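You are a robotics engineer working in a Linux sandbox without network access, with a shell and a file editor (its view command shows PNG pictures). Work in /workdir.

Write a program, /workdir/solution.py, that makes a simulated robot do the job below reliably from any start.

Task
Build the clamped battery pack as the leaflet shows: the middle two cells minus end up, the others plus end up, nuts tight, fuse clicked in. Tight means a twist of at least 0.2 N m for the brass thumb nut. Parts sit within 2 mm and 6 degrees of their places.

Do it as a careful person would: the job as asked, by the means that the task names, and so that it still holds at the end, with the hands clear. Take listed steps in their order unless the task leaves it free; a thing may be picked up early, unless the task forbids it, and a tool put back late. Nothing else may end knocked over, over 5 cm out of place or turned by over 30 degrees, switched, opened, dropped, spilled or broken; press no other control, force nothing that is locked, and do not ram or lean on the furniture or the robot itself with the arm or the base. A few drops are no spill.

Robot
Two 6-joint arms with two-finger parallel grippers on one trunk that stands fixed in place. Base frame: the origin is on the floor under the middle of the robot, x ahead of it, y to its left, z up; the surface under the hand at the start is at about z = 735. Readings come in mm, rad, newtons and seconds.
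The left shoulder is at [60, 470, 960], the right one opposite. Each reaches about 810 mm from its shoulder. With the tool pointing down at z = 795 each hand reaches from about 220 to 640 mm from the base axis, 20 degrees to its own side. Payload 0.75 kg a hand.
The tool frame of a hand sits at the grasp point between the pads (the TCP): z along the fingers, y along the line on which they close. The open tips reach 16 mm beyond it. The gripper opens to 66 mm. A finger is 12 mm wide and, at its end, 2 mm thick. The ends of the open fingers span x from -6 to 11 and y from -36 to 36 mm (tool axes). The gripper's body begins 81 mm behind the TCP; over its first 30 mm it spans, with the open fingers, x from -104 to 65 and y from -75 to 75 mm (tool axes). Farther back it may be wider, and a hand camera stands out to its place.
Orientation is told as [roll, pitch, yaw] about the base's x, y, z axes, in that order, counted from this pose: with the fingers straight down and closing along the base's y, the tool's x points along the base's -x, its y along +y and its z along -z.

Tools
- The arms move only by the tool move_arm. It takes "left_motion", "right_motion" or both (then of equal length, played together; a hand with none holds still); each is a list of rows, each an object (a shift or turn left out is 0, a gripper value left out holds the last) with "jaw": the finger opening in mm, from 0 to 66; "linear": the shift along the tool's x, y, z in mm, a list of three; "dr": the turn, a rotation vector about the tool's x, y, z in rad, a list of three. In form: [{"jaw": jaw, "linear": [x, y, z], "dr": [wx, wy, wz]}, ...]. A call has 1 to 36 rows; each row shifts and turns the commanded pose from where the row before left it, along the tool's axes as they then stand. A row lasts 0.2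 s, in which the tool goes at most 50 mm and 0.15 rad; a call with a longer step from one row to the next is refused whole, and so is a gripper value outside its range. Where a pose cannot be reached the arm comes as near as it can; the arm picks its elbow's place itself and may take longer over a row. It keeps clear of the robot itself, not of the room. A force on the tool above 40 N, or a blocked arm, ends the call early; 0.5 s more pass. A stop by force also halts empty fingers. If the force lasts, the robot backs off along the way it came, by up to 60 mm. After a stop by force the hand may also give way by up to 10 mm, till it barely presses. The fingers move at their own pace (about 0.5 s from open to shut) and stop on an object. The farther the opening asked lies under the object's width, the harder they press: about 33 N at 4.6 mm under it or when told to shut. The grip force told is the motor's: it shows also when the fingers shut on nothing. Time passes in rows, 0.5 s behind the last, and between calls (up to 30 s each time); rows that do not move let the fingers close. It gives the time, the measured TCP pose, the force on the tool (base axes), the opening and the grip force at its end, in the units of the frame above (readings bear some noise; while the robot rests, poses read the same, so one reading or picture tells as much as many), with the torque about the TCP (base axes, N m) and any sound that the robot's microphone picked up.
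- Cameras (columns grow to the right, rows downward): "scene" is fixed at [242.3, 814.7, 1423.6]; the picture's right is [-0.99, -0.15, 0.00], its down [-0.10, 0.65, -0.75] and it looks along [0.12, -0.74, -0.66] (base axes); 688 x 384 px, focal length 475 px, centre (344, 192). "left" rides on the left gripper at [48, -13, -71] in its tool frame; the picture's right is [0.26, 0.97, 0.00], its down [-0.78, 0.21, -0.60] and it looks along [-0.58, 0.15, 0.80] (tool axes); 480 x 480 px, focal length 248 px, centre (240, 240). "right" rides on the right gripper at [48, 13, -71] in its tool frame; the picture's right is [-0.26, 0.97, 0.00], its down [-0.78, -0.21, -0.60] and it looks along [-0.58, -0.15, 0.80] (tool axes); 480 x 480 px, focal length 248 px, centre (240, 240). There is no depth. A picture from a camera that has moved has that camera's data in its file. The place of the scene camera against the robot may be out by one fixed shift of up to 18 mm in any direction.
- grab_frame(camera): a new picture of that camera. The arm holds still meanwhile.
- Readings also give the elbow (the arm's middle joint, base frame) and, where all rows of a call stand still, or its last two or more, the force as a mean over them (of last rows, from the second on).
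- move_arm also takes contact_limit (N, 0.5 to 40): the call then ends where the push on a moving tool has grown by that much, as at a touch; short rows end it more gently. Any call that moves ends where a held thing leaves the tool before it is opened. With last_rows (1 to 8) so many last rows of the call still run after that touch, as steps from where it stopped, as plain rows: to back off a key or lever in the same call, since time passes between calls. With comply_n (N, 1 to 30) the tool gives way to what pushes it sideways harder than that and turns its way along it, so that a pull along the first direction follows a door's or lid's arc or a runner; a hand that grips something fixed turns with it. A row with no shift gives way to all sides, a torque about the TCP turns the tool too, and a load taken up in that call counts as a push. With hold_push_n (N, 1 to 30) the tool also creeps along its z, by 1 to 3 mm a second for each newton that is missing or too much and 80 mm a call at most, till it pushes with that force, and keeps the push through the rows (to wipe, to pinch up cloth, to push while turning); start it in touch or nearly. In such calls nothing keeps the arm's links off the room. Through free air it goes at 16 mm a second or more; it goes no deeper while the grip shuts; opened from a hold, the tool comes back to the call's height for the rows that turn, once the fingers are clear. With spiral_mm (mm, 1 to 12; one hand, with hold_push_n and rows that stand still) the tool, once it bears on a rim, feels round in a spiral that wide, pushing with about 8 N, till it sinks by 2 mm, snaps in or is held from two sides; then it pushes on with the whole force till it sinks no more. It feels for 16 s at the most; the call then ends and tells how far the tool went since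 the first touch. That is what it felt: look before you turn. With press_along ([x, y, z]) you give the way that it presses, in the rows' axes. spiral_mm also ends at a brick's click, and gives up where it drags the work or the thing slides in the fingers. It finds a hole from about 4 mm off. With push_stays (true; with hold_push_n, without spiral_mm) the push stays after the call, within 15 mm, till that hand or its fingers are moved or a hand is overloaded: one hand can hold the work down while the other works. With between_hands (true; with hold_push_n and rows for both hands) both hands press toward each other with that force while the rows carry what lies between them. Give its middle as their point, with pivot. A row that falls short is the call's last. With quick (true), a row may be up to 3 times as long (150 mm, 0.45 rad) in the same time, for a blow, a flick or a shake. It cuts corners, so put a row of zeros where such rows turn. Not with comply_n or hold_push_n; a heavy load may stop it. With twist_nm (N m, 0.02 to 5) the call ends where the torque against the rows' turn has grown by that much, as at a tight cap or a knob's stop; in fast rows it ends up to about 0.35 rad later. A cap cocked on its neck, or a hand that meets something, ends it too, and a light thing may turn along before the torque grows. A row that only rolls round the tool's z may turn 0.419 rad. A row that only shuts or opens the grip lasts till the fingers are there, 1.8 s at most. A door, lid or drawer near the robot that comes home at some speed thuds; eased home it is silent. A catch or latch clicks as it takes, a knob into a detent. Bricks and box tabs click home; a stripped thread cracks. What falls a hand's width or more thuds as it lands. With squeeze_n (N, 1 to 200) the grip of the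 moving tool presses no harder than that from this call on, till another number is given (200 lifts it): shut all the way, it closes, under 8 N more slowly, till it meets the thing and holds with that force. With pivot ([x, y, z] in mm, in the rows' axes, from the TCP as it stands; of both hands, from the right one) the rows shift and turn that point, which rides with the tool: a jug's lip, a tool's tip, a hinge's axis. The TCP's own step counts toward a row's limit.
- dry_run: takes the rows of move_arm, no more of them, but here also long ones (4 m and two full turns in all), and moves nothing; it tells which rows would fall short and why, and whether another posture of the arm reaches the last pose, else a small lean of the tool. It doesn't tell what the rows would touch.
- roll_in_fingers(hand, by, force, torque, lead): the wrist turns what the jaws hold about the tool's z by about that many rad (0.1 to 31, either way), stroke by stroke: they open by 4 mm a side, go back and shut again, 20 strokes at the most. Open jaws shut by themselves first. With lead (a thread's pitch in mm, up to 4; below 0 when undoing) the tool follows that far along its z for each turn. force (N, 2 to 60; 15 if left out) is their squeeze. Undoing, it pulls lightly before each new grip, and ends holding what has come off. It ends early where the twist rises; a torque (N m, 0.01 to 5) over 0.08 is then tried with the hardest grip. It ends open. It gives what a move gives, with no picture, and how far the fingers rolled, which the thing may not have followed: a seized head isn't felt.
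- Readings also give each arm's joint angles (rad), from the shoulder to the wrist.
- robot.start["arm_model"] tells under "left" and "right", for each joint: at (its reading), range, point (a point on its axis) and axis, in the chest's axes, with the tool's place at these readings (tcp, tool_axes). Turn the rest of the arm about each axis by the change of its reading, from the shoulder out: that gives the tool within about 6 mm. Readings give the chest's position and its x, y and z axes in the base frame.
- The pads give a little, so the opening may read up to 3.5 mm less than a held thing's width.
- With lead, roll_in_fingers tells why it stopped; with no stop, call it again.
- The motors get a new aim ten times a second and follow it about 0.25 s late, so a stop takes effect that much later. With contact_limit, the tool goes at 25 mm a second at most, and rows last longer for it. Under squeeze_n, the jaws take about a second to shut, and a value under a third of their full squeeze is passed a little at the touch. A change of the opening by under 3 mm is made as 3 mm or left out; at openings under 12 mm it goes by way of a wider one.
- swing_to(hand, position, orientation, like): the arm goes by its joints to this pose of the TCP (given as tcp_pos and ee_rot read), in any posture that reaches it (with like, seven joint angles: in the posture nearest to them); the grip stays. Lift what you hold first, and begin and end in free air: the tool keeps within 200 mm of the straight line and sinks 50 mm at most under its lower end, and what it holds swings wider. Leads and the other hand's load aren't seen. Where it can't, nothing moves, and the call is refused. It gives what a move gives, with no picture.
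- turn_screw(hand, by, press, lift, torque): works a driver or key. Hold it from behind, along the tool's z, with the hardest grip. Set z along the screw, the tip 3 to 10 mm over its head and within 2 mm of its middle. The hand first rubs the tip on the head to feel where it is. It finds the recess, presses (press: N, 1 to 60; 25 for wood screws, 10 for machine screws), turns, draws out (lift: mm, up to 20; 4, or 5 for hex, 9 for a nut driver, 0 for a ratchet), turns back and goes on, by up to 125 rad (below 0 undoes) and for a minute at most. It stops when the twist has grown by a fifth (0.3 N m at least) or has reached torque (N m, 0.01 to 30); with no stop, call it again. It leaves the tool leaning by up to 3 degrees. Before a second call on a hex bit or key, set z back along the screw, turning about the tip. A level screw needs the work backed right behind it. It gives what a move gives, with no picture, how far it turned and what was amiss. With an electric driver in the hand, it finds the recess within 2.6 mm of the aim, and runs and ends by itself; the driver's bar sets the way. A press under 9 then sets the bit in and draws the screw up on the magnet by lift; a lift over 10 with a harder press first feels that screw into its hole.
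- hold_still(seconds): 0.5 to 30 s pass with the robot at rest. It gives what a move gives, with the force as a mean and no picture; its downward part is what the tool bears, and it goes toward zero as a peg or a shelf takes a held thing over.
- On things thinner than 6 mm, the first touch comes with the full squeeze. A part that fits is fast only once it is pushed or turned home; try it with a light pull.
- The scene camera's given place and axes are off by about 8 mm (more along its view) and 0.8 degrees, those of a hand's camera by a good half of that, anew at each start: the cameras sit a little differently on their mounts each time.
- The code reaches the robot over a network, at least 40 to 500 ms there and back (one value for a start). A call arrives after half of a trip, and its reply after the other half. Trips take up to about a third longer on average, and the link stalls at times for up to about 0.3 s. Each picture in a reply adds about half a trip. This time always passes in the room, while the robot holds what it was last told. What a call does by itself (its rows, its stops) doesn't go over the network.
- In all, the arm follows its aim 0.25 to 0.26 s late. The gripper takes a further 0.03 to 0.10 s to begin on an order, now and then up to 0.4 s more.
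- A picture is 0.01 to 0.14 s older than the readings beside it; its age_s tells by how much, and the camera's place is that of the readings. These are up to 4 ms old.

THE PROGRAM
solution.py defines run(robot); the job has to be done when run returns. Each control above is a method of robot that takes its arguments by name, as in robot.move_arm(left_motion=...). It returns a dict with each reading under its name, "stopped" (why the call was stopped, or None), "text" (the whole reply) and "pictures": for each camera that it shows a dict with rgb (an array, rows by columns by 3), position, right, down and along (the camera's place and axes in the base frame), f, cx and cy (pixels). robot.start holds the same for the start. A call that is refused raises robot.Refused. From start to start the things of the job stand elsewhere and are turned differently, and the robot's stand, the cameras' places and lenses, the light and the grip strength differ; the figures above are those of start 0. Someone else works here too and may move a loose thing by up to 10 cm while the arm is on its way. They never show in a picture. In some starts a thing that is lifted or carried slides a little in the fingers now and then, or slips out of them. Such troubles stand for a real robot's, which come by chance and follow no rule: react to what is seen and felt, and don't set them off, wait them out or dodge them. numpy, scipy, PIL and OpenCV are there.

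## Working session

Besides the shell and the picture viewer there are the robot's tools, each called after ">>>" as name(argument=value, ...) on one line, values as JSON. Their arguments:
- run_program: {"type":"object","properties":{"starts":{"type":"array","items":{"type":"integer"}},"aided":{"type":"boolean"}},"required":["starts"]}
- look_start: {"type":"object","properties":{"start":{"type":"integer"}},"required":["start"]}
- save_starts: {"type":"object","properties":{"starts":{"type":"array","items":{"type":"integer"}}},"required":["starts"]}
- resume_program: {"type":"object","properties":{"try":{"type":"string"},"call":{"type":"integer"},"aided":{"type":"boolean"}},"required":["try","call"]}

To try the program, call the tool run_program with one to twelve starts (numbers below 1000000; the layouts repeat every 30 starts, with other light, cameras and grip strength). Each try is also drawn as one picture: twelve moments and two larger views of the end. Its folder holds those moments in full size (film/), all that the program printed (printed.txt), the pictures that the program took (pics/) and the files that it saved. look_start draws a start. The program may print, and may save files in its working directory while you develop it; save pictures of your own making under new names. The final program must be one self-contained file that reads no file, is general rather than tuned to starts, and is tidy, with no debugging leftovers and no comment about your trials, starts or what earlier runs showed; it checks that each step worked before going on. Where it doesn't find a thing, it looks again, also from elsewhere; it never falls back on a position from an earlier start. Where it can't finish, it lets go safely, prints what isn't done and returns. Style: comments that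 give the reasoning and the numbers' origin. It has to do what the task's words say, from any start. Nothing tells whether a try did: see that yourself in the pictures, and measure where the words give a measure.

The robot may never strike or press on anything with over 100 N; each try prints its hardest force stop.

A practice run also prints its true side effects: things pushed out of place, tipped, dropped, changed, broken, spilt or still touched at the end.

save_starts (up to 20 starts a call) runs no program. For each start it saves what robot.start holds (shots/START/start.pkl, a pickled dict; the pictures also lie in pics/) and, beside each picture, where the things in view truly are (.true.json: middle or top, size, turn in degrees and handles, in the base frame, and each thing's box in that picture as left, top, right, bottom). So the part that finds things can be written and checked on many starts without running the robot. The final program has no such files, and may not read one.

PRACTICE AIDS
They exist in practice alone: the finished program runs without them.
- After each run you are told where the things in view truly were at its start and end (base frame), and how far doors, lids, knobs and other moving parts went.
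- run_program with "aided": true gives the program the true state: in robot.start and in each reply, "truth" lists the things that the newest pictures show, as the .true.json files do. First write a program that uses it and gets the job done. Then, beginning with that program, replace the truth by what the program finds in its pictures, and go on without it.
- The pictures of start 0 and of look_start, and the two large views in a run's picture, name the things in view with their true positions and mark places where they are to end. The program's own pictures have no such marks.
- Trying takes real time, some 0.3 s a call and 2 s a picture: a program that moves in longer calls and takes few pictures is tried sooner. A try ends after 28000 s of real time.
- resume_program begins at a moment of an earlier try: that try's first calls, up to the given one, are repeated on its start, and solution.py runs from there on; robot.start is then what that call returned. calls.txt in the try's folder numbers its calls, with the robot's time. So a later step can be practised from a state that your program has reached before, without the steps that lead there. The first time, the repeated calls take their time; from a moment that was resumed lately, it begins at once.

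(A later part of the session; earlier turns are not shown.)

```bash
cd /workdir && cat src/g_steps.py
```

```text
# ---------------------------------------------------------------------------
# The job.
# ---------------------------------------------------------------------------
class Task:
    """One part to build in: its seat in the pack, and the height of the rim or the rods' tips that it has to pass."""

    def __init__(self, words, shape, seat, rim):
        self.words, self.shape, self.seat = words, shape, seat
        self.drop = {NARROW: 7, WIDE: 7, CELL: 6}.get(shape, 0)     # the fingers have no room to take it any lower
        self.on_rods = shape in (*SLABS, SLEEVE, NUT)
        bottom = carry(seat, shape.skin)[:, 2].min()
        self.gate = rim - bottom                                    # so high over its seat it must be lined up
        self.rise = max(self.gate + 32, ROD_TOP + 22 - bottom)      # from here up it is clear of the pack

    def takes(self, thing):
        """Whether this loose thing will do.  A cell is not turned over: two of the six stand minus end up."""
        return thing.shape is self.shape and thing.seat is None and thing.pose[2, 2] * self.seat[2, 2] > -0.5


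CLAMPED = 91.0     # the top of the terminal plate, which the nuts bear on
THREAD = 6.0       # a nut slips onto its rod till it is so far over that
LEAD = 1.0         # and then goes down by this much a turn
LEAST_TWIST = 0.25      # N m: the 0.2 that the task asks, and 0.05 that the wrist's own friction adds to the reading
TWIST = 0.30            # a reading scatters by 0.03, so two are wanted this high; the pads slip at 0.3 to 0.4
STROKE = 5.15      # the roll of the wrist in one stroke, well within its range
# The leaflet's steps.  Each seat's height is the sum of the parts under it.
TASKS = [
    Task('narrow plate into the base', NARROW, flat(-24, 0, 10), 12),
    Task('wide plate into the base', WIDE, flat(12, 0, 10), 12),
    Task('lower frame', LOWER, flat(0, 0, 14), ROD_TOP),
    *(Task('cell, minus end up', CELL, flat(x, y, 14) @ END_OVER_END, 26) for x, y in SLOTS if x == 0),
    *(Task('cell, plus end up', CELL, flat(x, y, 14), 26) for x, y in SLOTS if x != 0),
    *(Task('sleeve', SLEEVE, flat(x, 0, 26), ROD_TOP) for x in (-ROD_X, ROD_X)),
    Task('upper frame', UPPER, flat(0, 0, 72), ROD_TOP),
    Task('wide plate into the upper frame', WIDE, flat(-12, 0, 79), 81),
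    Task('narrow plate into the upper frame', NARROW, flat(24, 0, 79), 81),
    Task('terminal plate', TERMINAL, flat(0, 0, 83), ROD_TOP),
    *(Task('nut', NUT, flat(x, 0, CLAMPED + THREAD), ROD_TOP) for x in (-ROD_X, ROD_X)),
    Task('fuse', FUSE, flat(0, 0, 92), 102),
]
# How far a thing may sit from where it is believed to in the fingers: along x, along z, and turned about y.
AS_TAKEN = (1.7, 0.7, 0.015)       # it still stands at its known height
UNMOVED = (0.3, 0.5, 0.01)
AS_CARRIED = (0.3, 3.3, 0.09)      # it can have slid down or tipped
AFTER_A_SLIP = (2.5, 4.1, 0.15)
# Where a part that does not go in is tried next: again at the middle, then on two rings round it.
SEARCH = [(0, 0), (0, 0), *circle(0.9)[::3], *circle(1.7)[1::2]]


def looking(x, y, z, yaw, lean):
    """Hand pose whose camera looks toward `yaw`, with the fingers leaning that way; angles in degrees."""
    return pose((x, y, z), rot(Z * yaw * DEG) @ rot(-Y * lean * DEG) @ POINT_DOWN)


PARKED = {'left': looking(310, 470, 980, 0, -10), 'right': looking(310, -470, 980, 0, -10)}
# These cover the bench from two sides at least, and vary every joint for the sake of the calibration.
SURVEY = {'left': [(300, 400, 950, 0, -10), (470, 380, 940, -10, -10), (440, 150, 940, -25, -8), (290, 130, 950, -20, -10),
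                   (380, 90, 930, 50, -5), (400, 250, 930, -110, 0), (520, 120, 930, -50, 12)],
          'right': [(300, -260, 950, 0, -10), (420, -100, 940, 20, 0), (290, -40, 950, 15, -8), (340, -40, 930, 95, 0),
                    (370, 40, 920, 60, 18), (480, -30, 920, 45, 18), (400, -100, 920, -45, 0)]}


class Job:
    def __init__(self, robot):
        self.robot = robot
        self.arms = [Arm(robot, 'left'), Arm(robot, 'right')]
        self.world = World(self.arms)
        self.built = []          # the things in the pack, from the base up
        self.pack = None         # the pack's pose
        self.done = {}           # for each task that is done, its thing
        self.tight = False       # whether both nuts are

    # ----- moving and looking -----

    def look(self, arm):
        if arm.held:
            arm.held.pose = arm.hand @ arm.held.grip
        return View(self.robot.grab_frame(camera=arm.side)['pictures'][arm.side], arm)

    def travel(self, arm, hand, jaw=None):
        """Go to a pose by a clear way, with the other arm parked unless it holds the pack down."""
        for other in self.arms:
            if other is not arm and other.bend > 0 and norm((other.hand - PARKED[other.side])[:3, 3]) > 40:
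                other.follow(route(self.world, other, PARKED[other.side]))
        if jaw is not None and abs(jaw - arm.jaw) < 1:
            jaw = None
        arm.command = None       # over thousands of rows the summed command drifts, so it is set anew
        if not arm.follow(route(self.world, arm, hand), jaw=jaw):
            raise Trouble(f'the {arm.side} arm was stopped on its way')

    def survey(self):
        """Learn where the cameras and the hands truly are, and find all the parts."""
        world, views = self.world, []
        for arm in self.arms:
            arm.jump(arm.joints_for(PARKED[arm.side]))
        for arm in self.arms:
            self.travel(arm, looking(*SURVEY[arm.side][0]))
            fingers = []
            for jaw in (20, 35, 50):
                arm.grip(jaw)
                fingers.append(self.look(arm))
            arm.mount = find_mount(fingers, arm.sign)
            own = []
            for place in SURVEY[arm.side]:
                self.travel(arm, looking(*place), WIDEST)
                own.append(self.look(arm))
            arm.wood = find_wood(own)
            views += own
        world.find_bearings(views)
        for shape in COUNTS:
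            world.discover(shape, views)
            if shape in (TERMINAL, CELL, FUSE):
                world.calibrate()
        world.chart(views)
        for shape in COUNTS:
            if shape in world.missing():
                self.search(shape)

    def views_of(self, point, count=2, before=None):
        """Pictures of a point from 170 mm off, from sides as different as can be had, also from a camera's `before`."""
        hands = np.array([looking(*point, *angles) @ pose((20, 0, -170)) for angles in grid(range(0, 360, 30), [0, 15, 30])])
        arm = min((arm for arm in self.arms if not arm.held), key=lambda arm: np.sort(strain(arm, hands))[4])
        costs, points = strain(arm, hands), np.vstack([self.world.solids(None), self.world.relief])
        costs += [(30 - room(arm, hand, WIDEST, points)) / 3 for hand in hands]
        sides, views = unit((hands @ arm.mount)[:, :2, 3] - point[:2]), []
        while len(views) < count and costs.min() < np.inf:
            if before is not None:
                costs += 3 * (1 + sides @ unit(before[:2, 3] - point[:2])) ** 2
            self.travel(arm, hands[costs.argmin()], WIDEST)
            views.append(self.look(arm))
            before = views[-1].camera
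        return views

    def searching(self, likely):
        """Pictures from round a likely point, then from all over the bench."""
        points = sorted(grid([340, 520], [-220, -40, 140, 320]), key=lambda point: norm(point - likely[:2]))
        return (self.views_of(np.append(point[:2], TABLE)) for point in [likely] + points)

    def search(self, shape):
        """Look until all things of a shape are known again."""
        for views in self.searching(self.world.last_seen.get(shape, (420, 100))):
            self.world.review(views)
            if shape not in self.world.missing():
                return
        raise Trouble(f'a {shape.name} is nowhere to be seen')

    def find_pack(self):
        """Measure the pack's pose anew.  Someone may have shifted it, but is taken not to have turned it round."""
        deck, height = self.deck, self.deck.seat[2, 3]
        usual = next(stance for stance in STANCES if stance.shape is deck.shape)
        raised = Stance(deck.shape, usual.rests, [(name, z + height, *rest) for name, z, *rest in usual.pattern])
        loose = [thing for thing in self.world.things if thing.seat is None]
        for views in self.searching(self.pack[:3, 3]):
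            fits = []
            for view in views:
                for pack in [self.pack] + view.candidates(raised, loose)[:4]:
                    pack = pack @ EITHER_WAY[int(pack[:3, 0] @ self.pack[:3, 0] < 0)]
                    others = [(thing.shape, pack @ thing.seat) for thing in self.built if thing is not deck]
                    fits.append(view.sight(deck.shape, pack @ deck.seat, 10, 1.5, blockers=others))
            fit = best_of(fit for fit in fits if good(fit, 0.7, 0.25))
            if fit:
                return self.move_pack(fit.pose @ inv(deck.seat))
        raise Trouble('the pack is nowhere to be seen')

    # ----- taking and setting down -----

    def pick(self, thing, move):
        """Take a thing as planned.  Tells whether it did; if not, what is known of the thing has changed."""
        arm, world, planned = move.arm, self.world, thing.pose
        jaw = opening(move.width + 20 * abs(move.skew), 7 if thing.shape in PLATES else PICK_PLAY)
        self.travel(arm, skewed(planned @ move.grip, move.skew) @ pose(-Z * HOVER), jaw)
        view = self.look(arm)
        fit = world.sight(view, thing, 8, sink=1.5)
        if not good(fit, 0.7, 0.25) or abs(fit.pose[2, 3] - planned[2, 3]) > 4:
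            world.forget(thing)
            world.review([view])
            return False
        thing.pose = levelled(fit.pose, planned)
        if world.orient(thing, [view]):
            return False
        if thing in world.stays and norm((thing.pose - planned)[:3, 3]) < 4:
            thing.fits.append(fit)
            world.calibrate()
        world.touch(thing)
        thing.pose = pose(fit.pose[:3, 3], levelled(fit.pose, planned)[:3, :3])
        hand = skewed(thing.pose @ move.grip, move.skew)
        if not arm.reaches(hand):
            return False
        arm.land(hand, 1.5, 0.7 if 0 < move.grip[2, 3] < 1.5 else 1.2, -hand[:3, 2] * 10)       # finer just over the bench
        if (arm.hand - hand)[2, 3] < 4:       # else a fingertip stands on the thing, and closing would drag it away
            arm.grip(0)
        if not -4.5 < arm.jaw - move.width < 2:       # the pads give by up to 3.5 mm
            arm.grip(jaw)
            arm.line(hand @ pose(-Z * HOVER))
            return False
        # Closing has centred the thing between the fingers and squared it to them.
        off = unstep(inv(hand) @ arm.hand) * (1, 0, 1, 0, 1, 0)
        arm.held, arm.clasp, thing.grip = thing, arm.jaw, inv(move.grip @ step(off))
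        thing.handled, thing.askew = True, False
        self.check_held(self.look(arm), (AS_TAKEN, AFTER_A_SLIP))
        arm.line(drawn_in(arm, pose(Z * 30) @ arm.hand))
        return True

    def check_held(self, view, doubts=(UNMOVED, AS_CARRIED, AFTER_A_SLIP)):
        """Measure anew how the thing sits in the fingers.  Tells whether the picture showed that."""
        arm, thing, best = view.arm, view.arm.held, None
        blockers = self.world.blockers(thing, thing.pose)
        for doubt in doubts:       # a farther move is believed only if it explains the picture clearly better
            fit = view.sight_held(thing.shape, thing.grip, doubt, blockers)
            least = 0.86 if thing.shape in PLATES and doubt is not doubts[0] else 0.6       # copper on copper fits many ways
            if good(fit, max(least, best.share + 0.06 if best else 0), 0.1):
                best = fit
            if good(best, 0.88, 0.1):
                break
        if best:
            thing.pose, thing.grip = best.pose, inv(arm.hand) @ best.pose
        return best is not None

    def let_go(self, arm):
        """Open the fingers as far as the neighbours allow."""
        thing, hand = arm.held, arm.hand
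        points = self.world.solids(thing)
        points = points[points[:, 2] > hand[2, 3] + 1.5]
        jaws = [opening(arm.jaw + 1.5, play) for play in (20, 14, 9, PLACE_PLAY)]
        thing.pose, thing.grip, arm.held = hand @ thing.grip, None, None
        arm.grip(next((jaw for jaw in jaws if room(arm, hand, jaw, points) > 3), jaws[-1]))

    def set_down(self, thing, move):
        """Stand the held thing on the bench, and see that it stands there."""
        arm = move.arm
        self.travel(arm, drawn_in(arm, pose(Z * 35) @ move.end @ inv(thing.grip)))
        self.check_held(self.look(arm))
        hand = move.end @ inv(thing.grip)
        hand[2, 3] += max(-2, TABLE + 1 - carry(hand, TIPS)[:, 2].min())       # fingertips pressed to the bench jam as they open
        arm.line(pose(Z * 10) @ hand)
        arm.line(hand, 3)
        arm.settle()
        self.let_go(arm)
        thing.pose = levelled(thing.pose, move.end)
        arm.line(hand @ pose(-Z * HOVER))
        fit = self.world.sight(self.look(arm), thing, 6)
        if good(fit, 0.7, 0.25):
            thing.pose, thing.fits = levelled(fit.pose, move.end), [fit]
            self.world.stays.append(thing)
        else:
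            self.world.forget(thing)

    def put_down(self, arm):
        """Stand the held thing on the nearest free spot.  If the grip allows none of its rests, let it down as it is held."""
        thing, world = arm.held, self.world
        as_held = pose(axes=(arm.hand @ thing.grip)[:3, :3])
        as_held[2, 3] = -carry(as_held, thing.shape.skin)[:, 2].min()
        for rests in (rests_on_bench(thing.shape), [as_held]):
            spots = np.vstack([world.spots(thing, rest, 16) for rest in rests])
            if thing.shape.ends == 0:
                spots = (spots[:, None] @ GRIPS[thing.shape].turns).reshape(-1, 4, 4)
            hands, points = pose(Z * 5) @ spots @ inv(thing.grip), np.vstack([world.solids(thing), world.relief])
            costs = strain(arm, hands) + norm(hands[:, :2, 3] - arm.hand[:2, 3], axis=1) / 200
            if costs.min(initial=np.inf) < np.inf:
                best = min(np.argsort(costs)[:300:3],
                           key=lambda k: costs[k] + 8 * math.exp(-room(arm, hands[k], opening(arm.jaw), points) / 8))
                return self.set_down(thing, Move(0, arm, end=spots[best]))
        raise Trouble(f'there is no place for the {thing.shape.name}')

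    # ----- the pack -----

    def move_pack(self, pack):
        self.pack = pack
        for thing in self.built:
            thing.pose = pack @ thing.seat

    @property
    def deck(self):
        """The uppermost big part in the pack, which is what shows best of it."""
        return [thing for thing in self.built if thing.shape in SLABS][-1]

    def sight_pack(self, view, on_rods, span=None):
< truncated lines 280-402 >
...[:, :2]).max() < (1.0 if moves[:, 2].max() > 1.3 else 1.8)
        else:                 # one picture tells the height to a few mm; a part that is hung up stands at its gate
            seated = norm(self.miss(thing, seat @ off) / (3, 3, np.clip(task.gate / 2, 4, 6))) < 1
        if seated:
            self.done[task] = thing
            self.built.append(thing)
            self.move_pack(self.pack)
        elif off is not None and task.shape in PLATES:
            thing.pose, thing.seat = levelled(seat @ off, pose(Z * 2) @ seat), None
        else:
            thing.pose = seat
            self.world.forget(thing)

    def line_up(self, arm, task, over, height):
        """Hold the thing so high over its seat, and land anew till a picture shows it there to half a mm or so."""
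        drift = np.zeros(2)       # the hand shifts a little as it settles, much the same way each time
        for count, allowed in enumerate(np.geomspace(0.45, 1.1, 14)):
            arm.land(over(height, -drift), allowed, 1.3, tries=6)
            arm.settle()
            seen = self.aim(arm, task) or count > 2
            miss = self.miss(arm.held)[:2]
            if seen and np.abs(miss).max() < allowed:
                return
            drift += np.clip(miss, -2, 2) / (count + 2.5)
        raise Trouble(f'the {task.shape.name} cannot be held still over its seat')

    def insert(self, arm, task, over):
        """Lower the held thing into its hole or over the rods.  Where it is stopped, lift it and try beside."""
        for aside in SEARCH:
            arm.land(over(task.gate + 3, aside), 0.7, 2)
            if self.sink(arm, task, lambda height: over(height, aside)):
                return
            arm.line(over(task.gate + 8), 6)
            self.aim(arm, task)
        raise Trouble(f'the {task.shape.name} does not go in')

    def plug(self, arm, task, over):
        """Set the fuse's blades into the slot and push, harder each time, till its latch is heard."""
        miss = lambda: self.miss(arm.held, arm.hand @ arm.held.grip)
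        for aside in SEARCH:
            arm.line(over(task.gate + 8), 6)
            self.aim(arm, task)
            arm.land(over(task.gate + 3, aside), 0.5, 1.5, tries=7)
            arm.heard = ''
            arm.line(over(5, aside), 3)
            arm.push(arm.joints, -Z * 5)
            home = arm.joints_for(pose(-Z * miss()[2]) @ arm.hand)
            for force in (3, 10, 17, 24):       # push fits take 24 N at most
                # In the slot the blades meet their clips 6.5 mm over the seat; on its rim, at 10, a push would slide them off.
                if 'snap' in arm.heard or miss()[2] > 8.3 or norm(miss()[:2] - aside) > 2.2:
                    break
                arm.push(home, -Z * force)
            arm.settle()
            if 'snap' in arm.heard or 'click' in arm.heard:
                return
            self.aim(arm, task)
            if norm(miss() / (3, 3, 2)) < 1:       # home unheard: lifting it would lift the pack
                return
        raise Trouble('the fuse does not click in')

    def sink(self, arm, task, over):
        """Go down to the seat in stages, so that a jam builds up no more than about 15 N.  Tells whether it got there."""
        levels = np.linspace(max(task.gate - 4.5, 0), task.drop - 1, int((task.gate - task.drop) / 9) + 2)
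        for level in levels:
            arm.line(over(level), 3.5)
            short = (arm.hand - over(max(level, 0)))[2, 3]
            # The arm bends under a load, so its readings show only part of the way that it falls short.
            if short + max(arm.force[2] - 4, 0) / 3 * (level > 2) > (3 if level in levels[[0, -1]] else 4.5):
                return False
            if level == levels[0] and task.shape in SLABS:       # stopped on one rod only, it tips in the fingers
                self.check_held(self.look(arm))
                if angle_between(arm.held.pose[:3, 2], self.pack[:3, 2]) > 3 * DEG:
                    return False
        return True

    def free_hands(self):
        """After any trouble: get the hands clear and empty, and learn where the pack now is."""
        for arm in self.arms:
            if arm.held and not arm.holds():
                arm.held.pose = arm.hand @ arm.held.grip
                self.world.forget(arm.held)
                arm.held = None
        self.raise_hands()
        for arm in self.arms:
            if arm.held:
                arm.held.seat = None
                self.put_down(arm)
        if self.built:
            self.find_pack()

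    def recover(self, trouble):
        for _ in range(4):
            print(f'Trouble: {trouble}.')
            try:
                return self.free_hands()
            except Trouble as further:
                trouble = further
        raise trouble

    def attempt(self, thing, move, task=None):
        """Take a thing, and either build it in for a task or set it down elsewhere."""
        try:
            if self.pick(thing, move):
                self.build_in(task, thing, move) if task else self.set_down(thing, move)
        except Trouble as trouble:
            if not move.arm.held and thing not in self.built:
                self.world.forget(thing)
            self.recover(trouble)

    def advance(self, task):
        """Make one try at a task, or look for its part."""
        if task.shape not in self.world.missing():
            thing, move, final = plan_task(self.world, self.pack, task)
            if not thing:       # it may have been mistaken, so it is looked for anew
                for thing in filter(task.takes, self.world.things):
                    self.world.forget(thing)
                raise Trouble(f'no hand can take the {task.shape.name}')
            return self.attempt(thing, move, task if final else None)
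        if norm((self.world.last_seen.get(task.shape, Z) - self.pack[:3, 3])[:2]) < 90:
            thing = Thing(task.shape, self.pack @ task.seat)       # it may be in its seat after all
            thing.seat = task.seat.copy()
            views = self.views_of(self.pack[:3, 3] + Z * task.seat[2, 3], 3)
            self.inspect(views, task, thing, 10 if task.shape in PLATES else 3)
        if task.shape in self.world.missing():
            self.search(task.shape)

    def do(self, tasks):
        """Work till these tasks are done, always at the first that is not."""
        tries = dict.fromkeys(tasks, 0)
        while task := next((task for task in tasks if task not in self.done), None):
            tries[task] += 1
            if tries[task] > 12:
                raise Trouble(f'the {task.shape.name} could not be built in')
            try:
                self.advance(task)
            except Trouble as trouble:
                self.recover(trouble)

    def place_base(self):
        """Bring the base to where both hands can work on it, after clearing that site."""
        world, site = self.world, None
        for _ in range(12):
            for shape in world.missing():
                self.search(shape)
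            if site is None:
                site = plan_site(world, TASKS)
            thing, move = plan_setup(world, site, TASKS)
            if not thing:
                world.touch(base := world.all(BASE)[0])
                base.seat, self.built, self.pack = pose(), [base], base.pose
                return
            if move.arm:
                self.attempt(thing, move)
            else:       # something has been moved meanwhile
                site = None
        raise Trouble('the base could not be moved within reach')

    # ----- the nuts -----

    def stroke(self, arm, nut, angle, push, piece):
        """Turn a nut by one stroke of the wrist, as Arm.twist does, or till it is tight."""

        def tight(twist):
            nut.twists = sorted(nut.twists + [twist])[-2:]
            return nut.twists[0] >= TWIST

        def wound_up(height):
            """The hand so high over its grip on the nut's rim, with the wrist rolled back."""
            at, grip = pose(Z * (height + 4)) @ nut.pose, GRIPS[NUT].hands[0, 0]
            return at @ flat(0, 0, 0, STROKE / 2 - arm.sign * arm.joints_for(at @ grip)[5]) @ grip

        if norm((arm.hand - wound_up(0))[:3, 3]) < 15:       # it is there from the last stroke
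            arm.roll(arm.sign * arm.joints[5] - STROKE / 2)
        else:
            self.raise_hands()
            self.travel(arm, wound_up(HOVER), opening(NUT_WIDTH))
        if not self.sight_pack(self.look(arm), False, 6):
            raise Trouble('the pack is not where it was')
        if norm((arm.hand - wound_up(0))[:3, 3] / (1.2, 1.2, 2)) > 1:
            arm.land(wound_up(0), 0.7, 1.2)
        arm.grip(0)
        if abs(arm.jaw - NUT_WIDTH + 1) > 3:
            raise Trouble('the fingers have missed the nut')
        turned = arm.twist(angle, push, piece, tight)
        nut.seat[2, 3] = max(nut.seat[2, 3] - LEAD * turned / (2 * math.pi), CLAMPED)
        self.move_pack(self.pack)
        arm.grip(opening(NUT_WIDTH))

    def run_down(self, nut):
        """Spin a nut down till it nearly bears.  A push of 10 N keeps the pack still under so little twist."""
        arm = min(self.arms, key=lambda arm: norm(nut.middle - shoulder(arm.sign)))
        for _ in range(12):
            angle = (nut.seat[2, 3] - CLAMPED - 0.3) / LEAD * 2 * math.pi
            if angle > 1:
                self.stroke(arm, nut, min(angle, STROKE), 10, STROKE)

    def shift_pack(self, nut, other):
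        """Carry the pack to where both hands can work on a nut, unless it is there."""
        x = nut.seat[0, 3]
        for _ in range(3):
            if awkwardness(self.pack, x) < 1:
                return
            self.raise_hands()
            pack = Thing(PACK, self.pack)
            pack.handled, move = True, plan_shift(self.world, pack, x, other.twists[0] >= LEAST_TWIST)
            if not move.arm or awkwardness(move.end, x) > awkwardness(self.pack, x) - 0.15:
                return
            try:
                if self.pick(pack, move):
                    self.set_down(pack, move)
            finally:
                self.move_pack(levelled(move.arm.hand @ pack.grip if move.arm.held else pack.pose, self.pack))
            if pack not in self.world.stays:
                self.find_pack()

    def hold_down(self, arm, nut, other):
        """Press on a nut with shut fingers, leaning back so far that the other hand can spin over the other nut."""
        arm.grip(0)
        arm.bend = -1
        hands = np.array([looking(*carry(nut.pose, Z * 18.5), yaw, 66) for yaw in range(0, 360, 5)])       # a tip's corner on it
        gaps = np.array([norm((carry(hand, HAND_CORNERS * (1, arm.sign, 1)) - other.middle)[:, :2], axis=1).min() for hand in hands])
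        costs = strain(arm, hands) + (np.maximum(150 - gaps, 0) / 6) ** 2       # a spinning hand sweeps a radius of 112 mm
        hand = hands[(costs + np.minimum(strain(arm, pose(Z * 90) @ hands), 20)).argmin()]
        if costs.min() < np.inf:
            arm.jump(arm.joints_for(pose(Z * 90) @ hand))
        if norm((arm.hand - hand)[:2, 3]) > 25 or arm.joints[4] > 0:
            raise Trouble(f'the {arm.side} hand cannot get to the pack')
        arm.land(pose(Z * 12) @ hand, 1.5, 4)
        arm.line(pose(Z * (hand[2, 3] - 2 - arm.hand[2, 3])) @ arm.hand, 3)
        for _ in range(2):       # the links bend under the first push, which takes some of it off
            arm.push(arm.joints, -Z * 14)

    def let_up(self, arm):
        """Take the hand that holds the pack down away."""
        if arm.joints[4] < 0:
            arm.line(pose(Z * 90) @ arm.hand)
        arm.bend = 1
        arm.jump(arm.joints_for(PARKED[arm.side]))

    def tighten(self, nut, other):
        """Tighten a nut, while the other hand keeps the pack from turning along."""
        self.shift_pack(nut, other)
        holder, arm = sorted(self.arms, key=lambda arm: arm.sign * (nut.middle - other.middle)[1])
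        self.raise_hands()
        self.travel(holder, PARKED[holder.side])
        try:
            self.hold_down(holder, other, nut)
            nut.twists = [0, 0]
            for _ in range(5):
                self.stroke(arm, nut, STROKE, 4, 0.26)       # once it bears, its twist grows by 0.13 N m in such a piece
                if nut.twists[0] >= TWIST:
                    return
            if nut.twists[0] < LEAST_TWIST:
                raise Trouble('a nut does not get tight')
        finally:
            arm.grip(opening(NUT_WIDTH))
            self.raise_hands()
            self.let_up(holder)

    def clamp(self):
        """Run both nuts down before either is tightened, so that the terminal plate stays level."""
        nuts = [thing for thing in self.built if thing.shape is NUT]
        one, other = sorted(nuts, key=lambda nut: awkwardness(self.pack, nut.seat[0, 3]))
        for action, *arguments in ((self.run_down, one), (self.run_down, other), (self.tighten, one, other), (self.tighten, other, one)):
            for last in (False, False, True):
                try:
                    action(*arguments)
                    break
                except Trouble as trouble:
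                    for arm in self.arms:
                        if not arm.held:
                            arm.grip(opening(NUT_WIDTH, 20))
                    self.recover(trouble)
                    if last:
                        raise
        self.tight = True

    # ----- the whole job -----

    def work(self):
        self.survey()
        self.place_base()
        self.do(TASKS[:-1])
        self.clamp()
        self.do(TASKS)

    def withdraw(self):
        """Leave nothing in the fingers, and take the hands away."""
        try:
            if any(arm.held for arm in self.arms):
                self.free_hands()
        finally:
            for arm in self.arms:
                if arm.held:       # no place could be reached, so it is let down where it is, till it touches
                    lowest = carry(arm.hand @ arm.held.grip, arm.held.shape.skin)[:, 2].min()
                    with contextlib.suppress(Trouble):
                        arm.line(pose(Z * (TABLE + 2 - lowest)) @ arm.hand, 4, contact_limit=10)
                    self.let_go(arm)
                    arm.line(drawn_in(arm, pose(Z * 60) @ arm.hand))
            self.raise_hands()
            for arm in self.arms:
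                if arm.mount is not None:
                    self.travel(arm, PARKED[arm.side])


def run(robot):
    job = Job(robot)
    for part in (job.work, job.withdraw):
        try:
            part()
        except Exception as trouble:       # whatever it was, the hands must still be cleared
            print(f'Stopped: {trouble}.')
    left = [task.words for task in TASKS if task not in job.done] + ['tightening the nuts'] * (not job.tight)
    print('Not done: ' + '; '.join(left) if left else 'The pack is built, its nuts are tight and the fuse is in.')
```

```bash
cd /workdir && sed -n 276,404p src/g_steps.py
```

```text
        """The uppermost big part in the pack, which is what shows best of it."""
        return [thing for thing in self.built if thing.shape in SLABS][-1]

    def sight_pack(self, view, on_rods, span=None):
        """Measure the pack's pose: afresh within `span` mm, or else as a small correction.  Tells whether it showed."""
        world, deck = self.world, self.deck
        blockers = world.blockers(deck, deck.pose)
        fit = None if span else view.refine(deck.shape, deck.pose, spread(0.7, (0.003, 0.003, 0.006)), blockers)
        if not good(fit, 0.75, 0.15):
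            fit = best_of([fit, world.sight(view, deck, span or 4, sink=1.5)])
        if good(fit, 0, 0.3) and not good(fit, 0.7, 0):       # its place is in plain view, so it has been dragged
            farther = world.sight(view, deck, 13, sink=1.5)
            fit = farther if good(farther, 0.8, 0.3) else fit
            if not good(fit, 0.6, 0):
                raise Trouble('the pack is not where it was')
        if not good(fit, 0.6, 0.15):
            return False
        self.move_pack(fit.pose @ inv(deck.seat))
        if on_rods and deck.shape is not BASE:      # the frames have 0.6 mm of play on the rods
            blockers = [(thing.shape, thing.pose) for thing in self.built[1:] + [view.arm.held] if thing]
            fit = view.refine(RODS, self.pack, spread((0.5, 0.5, 0.2), (0.001, 0.001, 0.008)), blockers)
            if good(fit, 0.5, 0.02):
                self.move_pack(fit.pose)
        return True

    def vantage(self, view, hand):
        """A pose near this one from which the pack shows well past the fingers and what they hold."""
        arm, deck = view.arm, self.deck
        mount = inv(arm.hand) @ view.camera

        def worth(at):
            camera = inv(at @ mount)
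            others = [(thing.shape, camera @ thing.pose) for thing in self.built if thing is not deck]
            others.append((arm.held.shape, inv(mount) @ arm.held.grip))
            weights = view.outline(deck.shape, camera @ deck.pose, others)[3]
            return 15 * min(weights.sum(), 220) ** 0.5 - 0.5 * norm((at - hand)[:3, 3]) if arm.reaches(at, 0.02) else -np.inf

        across = range(-120, 121, 30)
        return max(pose(grid(across, across, [0])) @ hand, key=worth)

    def aim(self, arm, task):
        """See in one picture how the thing is held and where the pack stands.  Tells whether it showed both."""
        view = self.look(arm)
        return self.check_held(view) & self.sight_pack(view, task.on_rods)

    def miss(self, thing, at=None):
        """How far a thing's middle is from its seat, in the pack's axes."""
        return carry(inv(self.pack) @ (thing.pose if at is None else at), thing.shape.middle) - carry(thing.seat, thing.shape.middle)

    def build_in(self, task, thing, move):
        """Bring the held thing to its seat and let go of it there."""
        arm = move.arm
        thing.seat = pose(-Z * task.drop) @ inv(self.pack) @ move.end

        def over(height, aside=(0, 0)):
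            """The hand's pose that holds the thing so high over its seat.  A plate levels itself as it drops."""
            grip = pose(thing.grip[:3, 3], inv(move.grip)[:3, :3]) if task.shape in PLATES else thing.grip
            return self.pack @ pose((*aside, height)) @ thing.seat @ inv(grip)

        view = self.look(arm)
        seen = self.check_held(view)
        for last in (False, True):
            self.travel(arm, self.vantage(view, drawn_in(arm, over(task.rise))))
            view = self.look(arm)
            seen |= self.check_held(view)
            with contextlib.suppress(Trouble):
                if self.sight_pack(view, task.on_rods, 8):
                    break
            if last:
                raise Trouble('the pack does not show past the hand')
            self.find_pack()
        if not seen or not arm.reaches(np.array([over(0), over(task.gate + 8)]), -0.01).all():
            raise Trouble(f'the {task.shape.name} sits askew in the fingers')
        arm.line(drawn_in(arm, over(task.rise)), 15)
        arm.line(over(task.gate + 30))
        self.aim(arm, task)
        if task.shape in PLATES:       # touching the ridge with a plate would drag the light base along
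            self.line_up(arm, task, over, max(4.2, 3.8 - carry(inv(thing.grip), TIPS)[:, 2].min()))
        else:
            (self.plug if task.shape is FUSE else self.insert)(arm, task, over)
        self.let_go(arm)
        arm.line(pose(Z * 45) @ arm.hand, 6)
        views = [self.look(arm)]
        self.raise_hands()
        if task.shape in PLATES:       # only pictures from several sides tell the 2 mm between pocket and ridge
            views += self.views_of(self.pack[:3, 3] + Z * task.seat[2, 3], 2, views[0].camera)
            for other, plate in list(self.done.items()):
                if other.shape in PLATES and other.seat[2, 3] == task.seat[2, 3]:       # the fingers may have jolted its neighbour
                    self.inspect(views, other, plate)
        self.inspect(views, task, thing)

    def raise_hands(self):
        """Raise a hand that is at the pack till it and its load are clear of the rods and the fuse."""
        for arm in self.arms:
            lowest = carry(arm.hand @ arm.held.grip, arm.held.shape.skin)[:, 2].min() if arm.held else arm.hand[2, 3]
            if self.built and arm.bend > 0 and lowest < TABLE + ROD_TOP + 25 and norm((arm.hand - self.pack)[:2, 3]) < 110:
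                arm.line(drawn_in(arm, pose(Z * (TABLE + ROD_TOP + 30 - lowest)) @ arm.hand), 6)

    def offset(self, views, task, thing, span):
        """A thing's pose against its seat, from all the pictures that show it within `span` mm of that.  Else None."""
        sightings = []
        for view in views:
            self.sight_pack(view, task.on_rods, 4)
            seat = self.pack @ thing.seat
            sink, lean = (1.0, 0.02) if task.shape in PLATES else (2.5, 0.03)
            fit = view.sight(thing.shape, seat, span, sink, lean, self.world.blockers(thing, seat))
            if good(fit, 0.6, 0.2):
                sightings.append((fit, inv(view.camera) @ seat))
        if not sightings:
            return None
        misfit = lambda six: np.concatenate([six / (span, span, 2.5, 0.03, 0.03, 0.1)]
                                            + [fit.misfit(seat @ step(six)) for fit, seat in sightings])
        off, slope = jacobian(misfit, np.zeros(6))
        return step(-np.linalg.lstsq(slope, off, rcond=None)[0])

    def inspect(self, views, task, thing, span=3):
        """See whether a thing is in its seat.  If so, its task is done and it is part of the pack from now on."""
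        off = self.offset(views, task, thing, span)
        self.built = [other for other in self.built if other is not thing]
        self.world.things = self.world.others(thing) + [thing]
        self.done.pop(task, None)
        seat = self.pack @ thing.seat
        if off is None:
            seated = False
        elif task.shape in PLATES:       # a pocket has 1 mm of play; a plate beyond that has an edge up on the ridge
            moves = carry(off, thing.shape.hulls[0]) - thing.shape.hulls[0]
            seated = np.abs(moves[:, :2]).max() < (1.0 if moves[:, 2].max() > 1.3 else 1.8)
        else:                 # one picture tells the height to a few mm; a part that is hung up stands at its gate
            seated = norm(self.miss(thing, seat @ off) / (3, 3, np.clip(task.gate / 2, 4, 6))) < 1
```

```bash
cd /workdir && cat src/e_world.py
```

```text
# ---------------------------------------------------------------------------
# What is on the bench.
# ---------------------------------------------------------------------------
class Thing:
    def __init__(self, shape, at, askew=False):
        self.shape, self.pose = shape, at
        self.fits = []           # the sightings since it was last touched
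        self.grip = None         # its pose in the hand frame, while it is held
        self.seat = None         # its pose in the pack, once it is built in
        self.askew = askew       # it has fallen onto something else, so its height and tilt are only roughly known
        self.handled = False     # once it has been held, there is no more doubt which way round it is
        self.twists = [0, 0]     # of a nut, the two highest that were read in turning it

    @property
    def middle(self):
        return carry(self.pose, self.shape.middle)

    @property
    def skin(self):
        return carry(self.pose, self.shape.skin)

    @property
    def underside(self):
        """How high over the bench its lowest point is."""
        return self.skin[:, 2].min() - TABLE

    def footprint(self):
        """The part of the MAP under it."""
        corners = (self.skin[:, 1::-1] - MAP[0, 0, ::-1]) / MAP_PITCH
        return cv2.fillConvexPoly(np.zeros(MAP.shape[:2], 'u1'), cv2.convexHull(corners.round().astype('i4')), 1) > 0


def distance_to(region):
    """For each cell of the MAP, how far off the nearest cell of a region is."""
    return cv2.distanceTransform((~region).astype('u1'), cv2.DIST_L2, 5) * MAP_PITCH


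def levelled(at, like):
    """A measured pose, with the height and tilt of the pose that it is known to resemble."""
    return pose((*at[:2, 3], like[2, 3]), rot(Z * yaw_of(at @ inv(like))) @ like[:3, :3])


class World:
    """The parts that have been found, and the lie of the bench round them."""

    def __init__(self, arms):
        self.arms, self.things = arms, []
        self.stays = []                              # things, each with its sightings at one place
        self.bare = np.zeros(MAP.shape[:2], bool)    # where there is nothing but the bench and loose parts
        self.relief = np.zeros((0, 3))               # points on top of whatever else there is
        self.last_seen = {}                          # for each shape, where one of them went missing

    def all(self, shape):
        return [thing for thing in self.things if thing.shape is shape]

    def others(self, but):
        """All things but this one.  The pack stands for all that is built into it."""
        return [thing for thing in self.things if thing is not but and (thing.seat is None or not but or but.shape is not PACK)]

    def with_only(self, things):
        """A world to plan in that has just these things."""
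        world = copy.copy(self)
        world.things = list(things)
        return world

    def missing(self):
        return [shape for shape, count in COUNTS.items() if len(self.all(shape)) < count]

    def touch(self, thing):
        """The thing may be moved from now on, so later sightings do not go with the earlier ones."""
        if thing in self.stays:
            stay = self.stays[self.stays.index(thing)] = Thing(thing.shape, thing.pose)
            stay.fits, thing.fits = thing.fits, []

    def calibrate(self):
        if any(stay.fits for stay in self.stays):
            calibrate(self.arms, [stay for stay in self.stays if stay.fits])

    def blockers(self, but, at):
        """What may hide a thing at this pose: the other things near it, and the block or stand that it is in."""
        near = [(thing.shape, thing.pose) for thing in self.others(but) if norm(thing.middle[:2] - at[:2, 3]) < 150]
        if but.shape is CELL and abs(carry(at, CELL.middle)[2] - TABLE - BLOCK_FLOOR - CELL.middle[2]) < 2:
            near.append((WELL, flat(*at[:2, 3], TABLE)))
        if but.shape is FUSE and at[2, 2] > 0.9 and abs(at[2, 3] - TABLE - FUSE_STAND) < 2:
            near.append((STAND, at))
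        return near

    def sight(self, view, thing, span, sink=1.0, lean=0.005):
        if thing.askew:
            sink, lean = 4.0, 0.1
        return view.sight(thing.shape, thing.pose, span, sink, lean, self.blockers(thing, thing.pose))

    def find_bearings(self, views):
        """Calibrate roughly on the four big parts, which can be told even from a camera that is 6 degrees out."""
        stays = []
        for stance in STANCES[:len(SLABS)]:
            fits = {view: best_of(view.sight(stance.shape, at @ rest, 10, sink=10, lean=0.05)
                                  for at in view.candidates(stance, [])[:3] for rest in stance.rests) for view in views}
            fits = {view: fit for view, fit in fits.items() if good(fit, 0.85, 0.6)}
            if fits:
                first = best_of(fits.values()).pose
                stays.append(Thing(stance.shape, flat(*first[:2, 3], TABLE, yaw_of(first))))
                for view, fit in fits.items():
                    if stance.shape.ends == 2 and fit.pose[:3, 0] @ first[:3, 0] < 0:
                        fit = view.fit(stance.shape, fit.place @ EITHER_WAY[1], spread(5, 0.05))
                    stays[-1].fits.append(fit)
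        if stays:
            calibrate(self.arms, stays)
        return stays

    def discover(self, shape, views, usual=True, askew=False):
        """Add the things of this shape that the pictures show, the most convincing first."""
        trials = []
        for stance in STANCES:
            for view in views if stance.shape is shape and (askew or stance.usual == usual) else ():
                for at in view.candidates(stance, self.things):
                    if askew and norm(at[:2, 3] - self.last_seen[shape][:2]) > 130:
                        continue
                    if min(norm((at[:3, 3] - shoulder(arm.sign))[:2]) for arm in self.arms) > 765:
                        continue       # no hand gets so far; the leaflet there has drawings of the parts
                    if any(stance is other and norm((at - spot)[:2, 3]) < 6 and (weight > 0.25 or abs(at[:3, 0] @ spot[:3, 0]) > 0.95)
                           for weight, other, spot, _ in trials):
                        continue       # this has been tried from another picture
                    fits = {self.sight(view, Thing(shape, pose(Z * 5 * askew) @ at @ rest, askew), 6): rest for rest in stance.rests}
                    fit = best_of(fits)
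                    if good(fit, 0.72, 0.3):
                        thing = Thing(shape, fit.pose if askew else levelled(fit.pose, at @ fits[fit]), askew)
                        at = thing.pose @ inv(fits[fit])
                        self.orient(thing, views)
                        trials.append((self.weigh(thing, stance, at, views), stance, at, thing))
        before = len(self.things)
        for weight, _, _, thing in sorted(trials, key=lambda trial: -trial[0]):
            if weight > 0.25 and shape in self.missing() and not self.overlaps(thing):
                self.things.append(thing)
                self.stays += [] if askew else [thing]
        if len(self.things) > before and shape in self.missing():       # the new ones explain what they hide
            self.discover(shape, views, usual, askew)

    def review(self, views):
        """Forget the loose things that these pictures should show and do not, and add those that are missing."""
        for thing in [thing for thing in self.things if thing.seat is None and thing.grip is None]:
            fits = [self.sight(view, thing, 5) for view in views if view.faces(thing.middle)]
            fits = [fit for fit in fits if good(fit, 0, 0.6)]
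            if fits and not any(good(fit, 0.6) for fit in fits):
                self.forget(thing)
        for usual, askew in ((True, False), (False, False), (False, True)):
            for shape in self.missing():
                if not askew or shape in self.last_seen:
                    self.discover(shape, views, usual, askew)
        self.chart(views)

    def forget(self, thing):
        self.touch(thing)
        self.things = [other for other in self.things if other is not thing]
        self.last_seen[thing.shape] = thing.middle

    def weigh(self, thing, stance, at, views):
        """The evidence for a thing.  A true part has its edges and colours in every picture that shows its place."""
        total = 0
        for view in views:
            fit = self.sight(view, thing, 3) if view.faces(thing.middle) else None
            if fit and fit.shown > 0.3:
                likeness = view.likeness(stance, fit.pose @ inv(thing.pose) @ at) / fit.shown ** 0.5
                total += fit.shown * (2 * (fit.share - 0.8) + max(likeness - 0.45, -0.35))      # glare spoils colours
                if good(fit):
                    thing.fits.append(fit)
        return total

    def overlaps(self, thing):
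        """Whether it would take up another thing's room.  One that lies askew may have its rim on another."""
        inner = distance_to(~thing.footprint())
        inner = inner > (0.8 * inner.max() if thing.askew else 3)
        return any((inner & other.footprint()).any() for other in self.things if other.grip is None)

    def orient(self, thing, views):
        """Some parts look much the same when turned.  Tells whether the pictures speak for the turned pose, and takes it."""
        if thing.handled or thing.shape not in LOOKALIKE:
            return False
        turned, votes = thing.pose @ LOOKALIKE[thing.shape], 0
        blockers = self.blockers(thing, thing.pose)
        for view in views:
            fits = [view.sight(thing.shape, at, 3, blockers=blockers) for at in (thing.pose, turned) if view.faces(thing.middle)]
            if fits and all(good(fit, 0.5, 0.3) for fit in fits):
                votes += (view.polarity(fits[0].pose, blockers) if thing.shape is CELL
                          else fits[0].shown * (fits[0].merit - fits[1].merit))
        if votes < 0:
            thing.pose, thing.fits = turned, []
        return votes < 0

    def chart(self, views):
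        """Map the bare bench.  All else is taken to rise from its edge as steeply as the leaflet, 4 in 1."""
        self.bare |= np.any([view.bare() for view in views], 0)
        # The leaflet stands at the back, and the tallest of the other things are bottles of 88 mm.
        tallest = np.select([MAP[..., 0] < 250, MAP[..., 0] < 600], [0.0, 90.0], 300.0)
        for thing in self.things:
            near = distance_to(thing.footprint())
            if thing.underside < 2:
                self.bare |= near < 12               # its shadow, and the bench that it hides
            elif thing.seat is None and thing.grip is None:
                self.bare &= near > 8
                tallest[near < 30] = RACK / 2 if thing.shape in PLATES else BLOCK_TOP      # the rails are under the plates
        self.bare = cv2.morphologyEx(self.bare.astype('u1'), cv2.MORPH_CLOSE, np.ones((5, 5))) > 0       # specks are grain
        self.relief = np.dstack([MAP, np.minimum(4 * distance_to(self.bare) - 16, tallest)])[::4, ::4].reshape(-1, 3)
        self.relief = self.relief[self.relief[:, 2] > 0] + Z * TABLE

    def solids(self, but):
        """Points on all things but this one."""
        return np.vstack([thing.skin for thing in self.others(but)] + [np.zeros((0, 3))])

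    def spots(self, thing, rest, margin):
        """Poses in which a thing could be set down, resting so, with this much bare bench round it."""
        taken = np.any([~self.bare] + [other.footprint() for other in self.others(thing)], 0)
        free = distance_to(taken | (MAP[..., 0] < 245))
        any_way = thing.shape.ends == 0 and abs(rest[2, 2]) > 0.5
        x, y, yaw = grid(np.arange(265, 560, 12), np.arange(-220, 400, 12), [0] if any_way else np.arange(16) * math.pi / 8).T
        spots = pose(np.c_[x, y, 0 * x + TABLE], about(2, yaw)) @ rest
        for point in thing.shape.skin[::len(thing.shape.skin) // 150 + 1]:
            cells = ((spots[:, :2, :3] @ point + spots[:, :2, 3] - MAP[0, 0]) / MAP_PITCH).round().astype(int)
            spots = spots[free[cells[:, 0], cells[:, 1]] > margin]
        return spots
```

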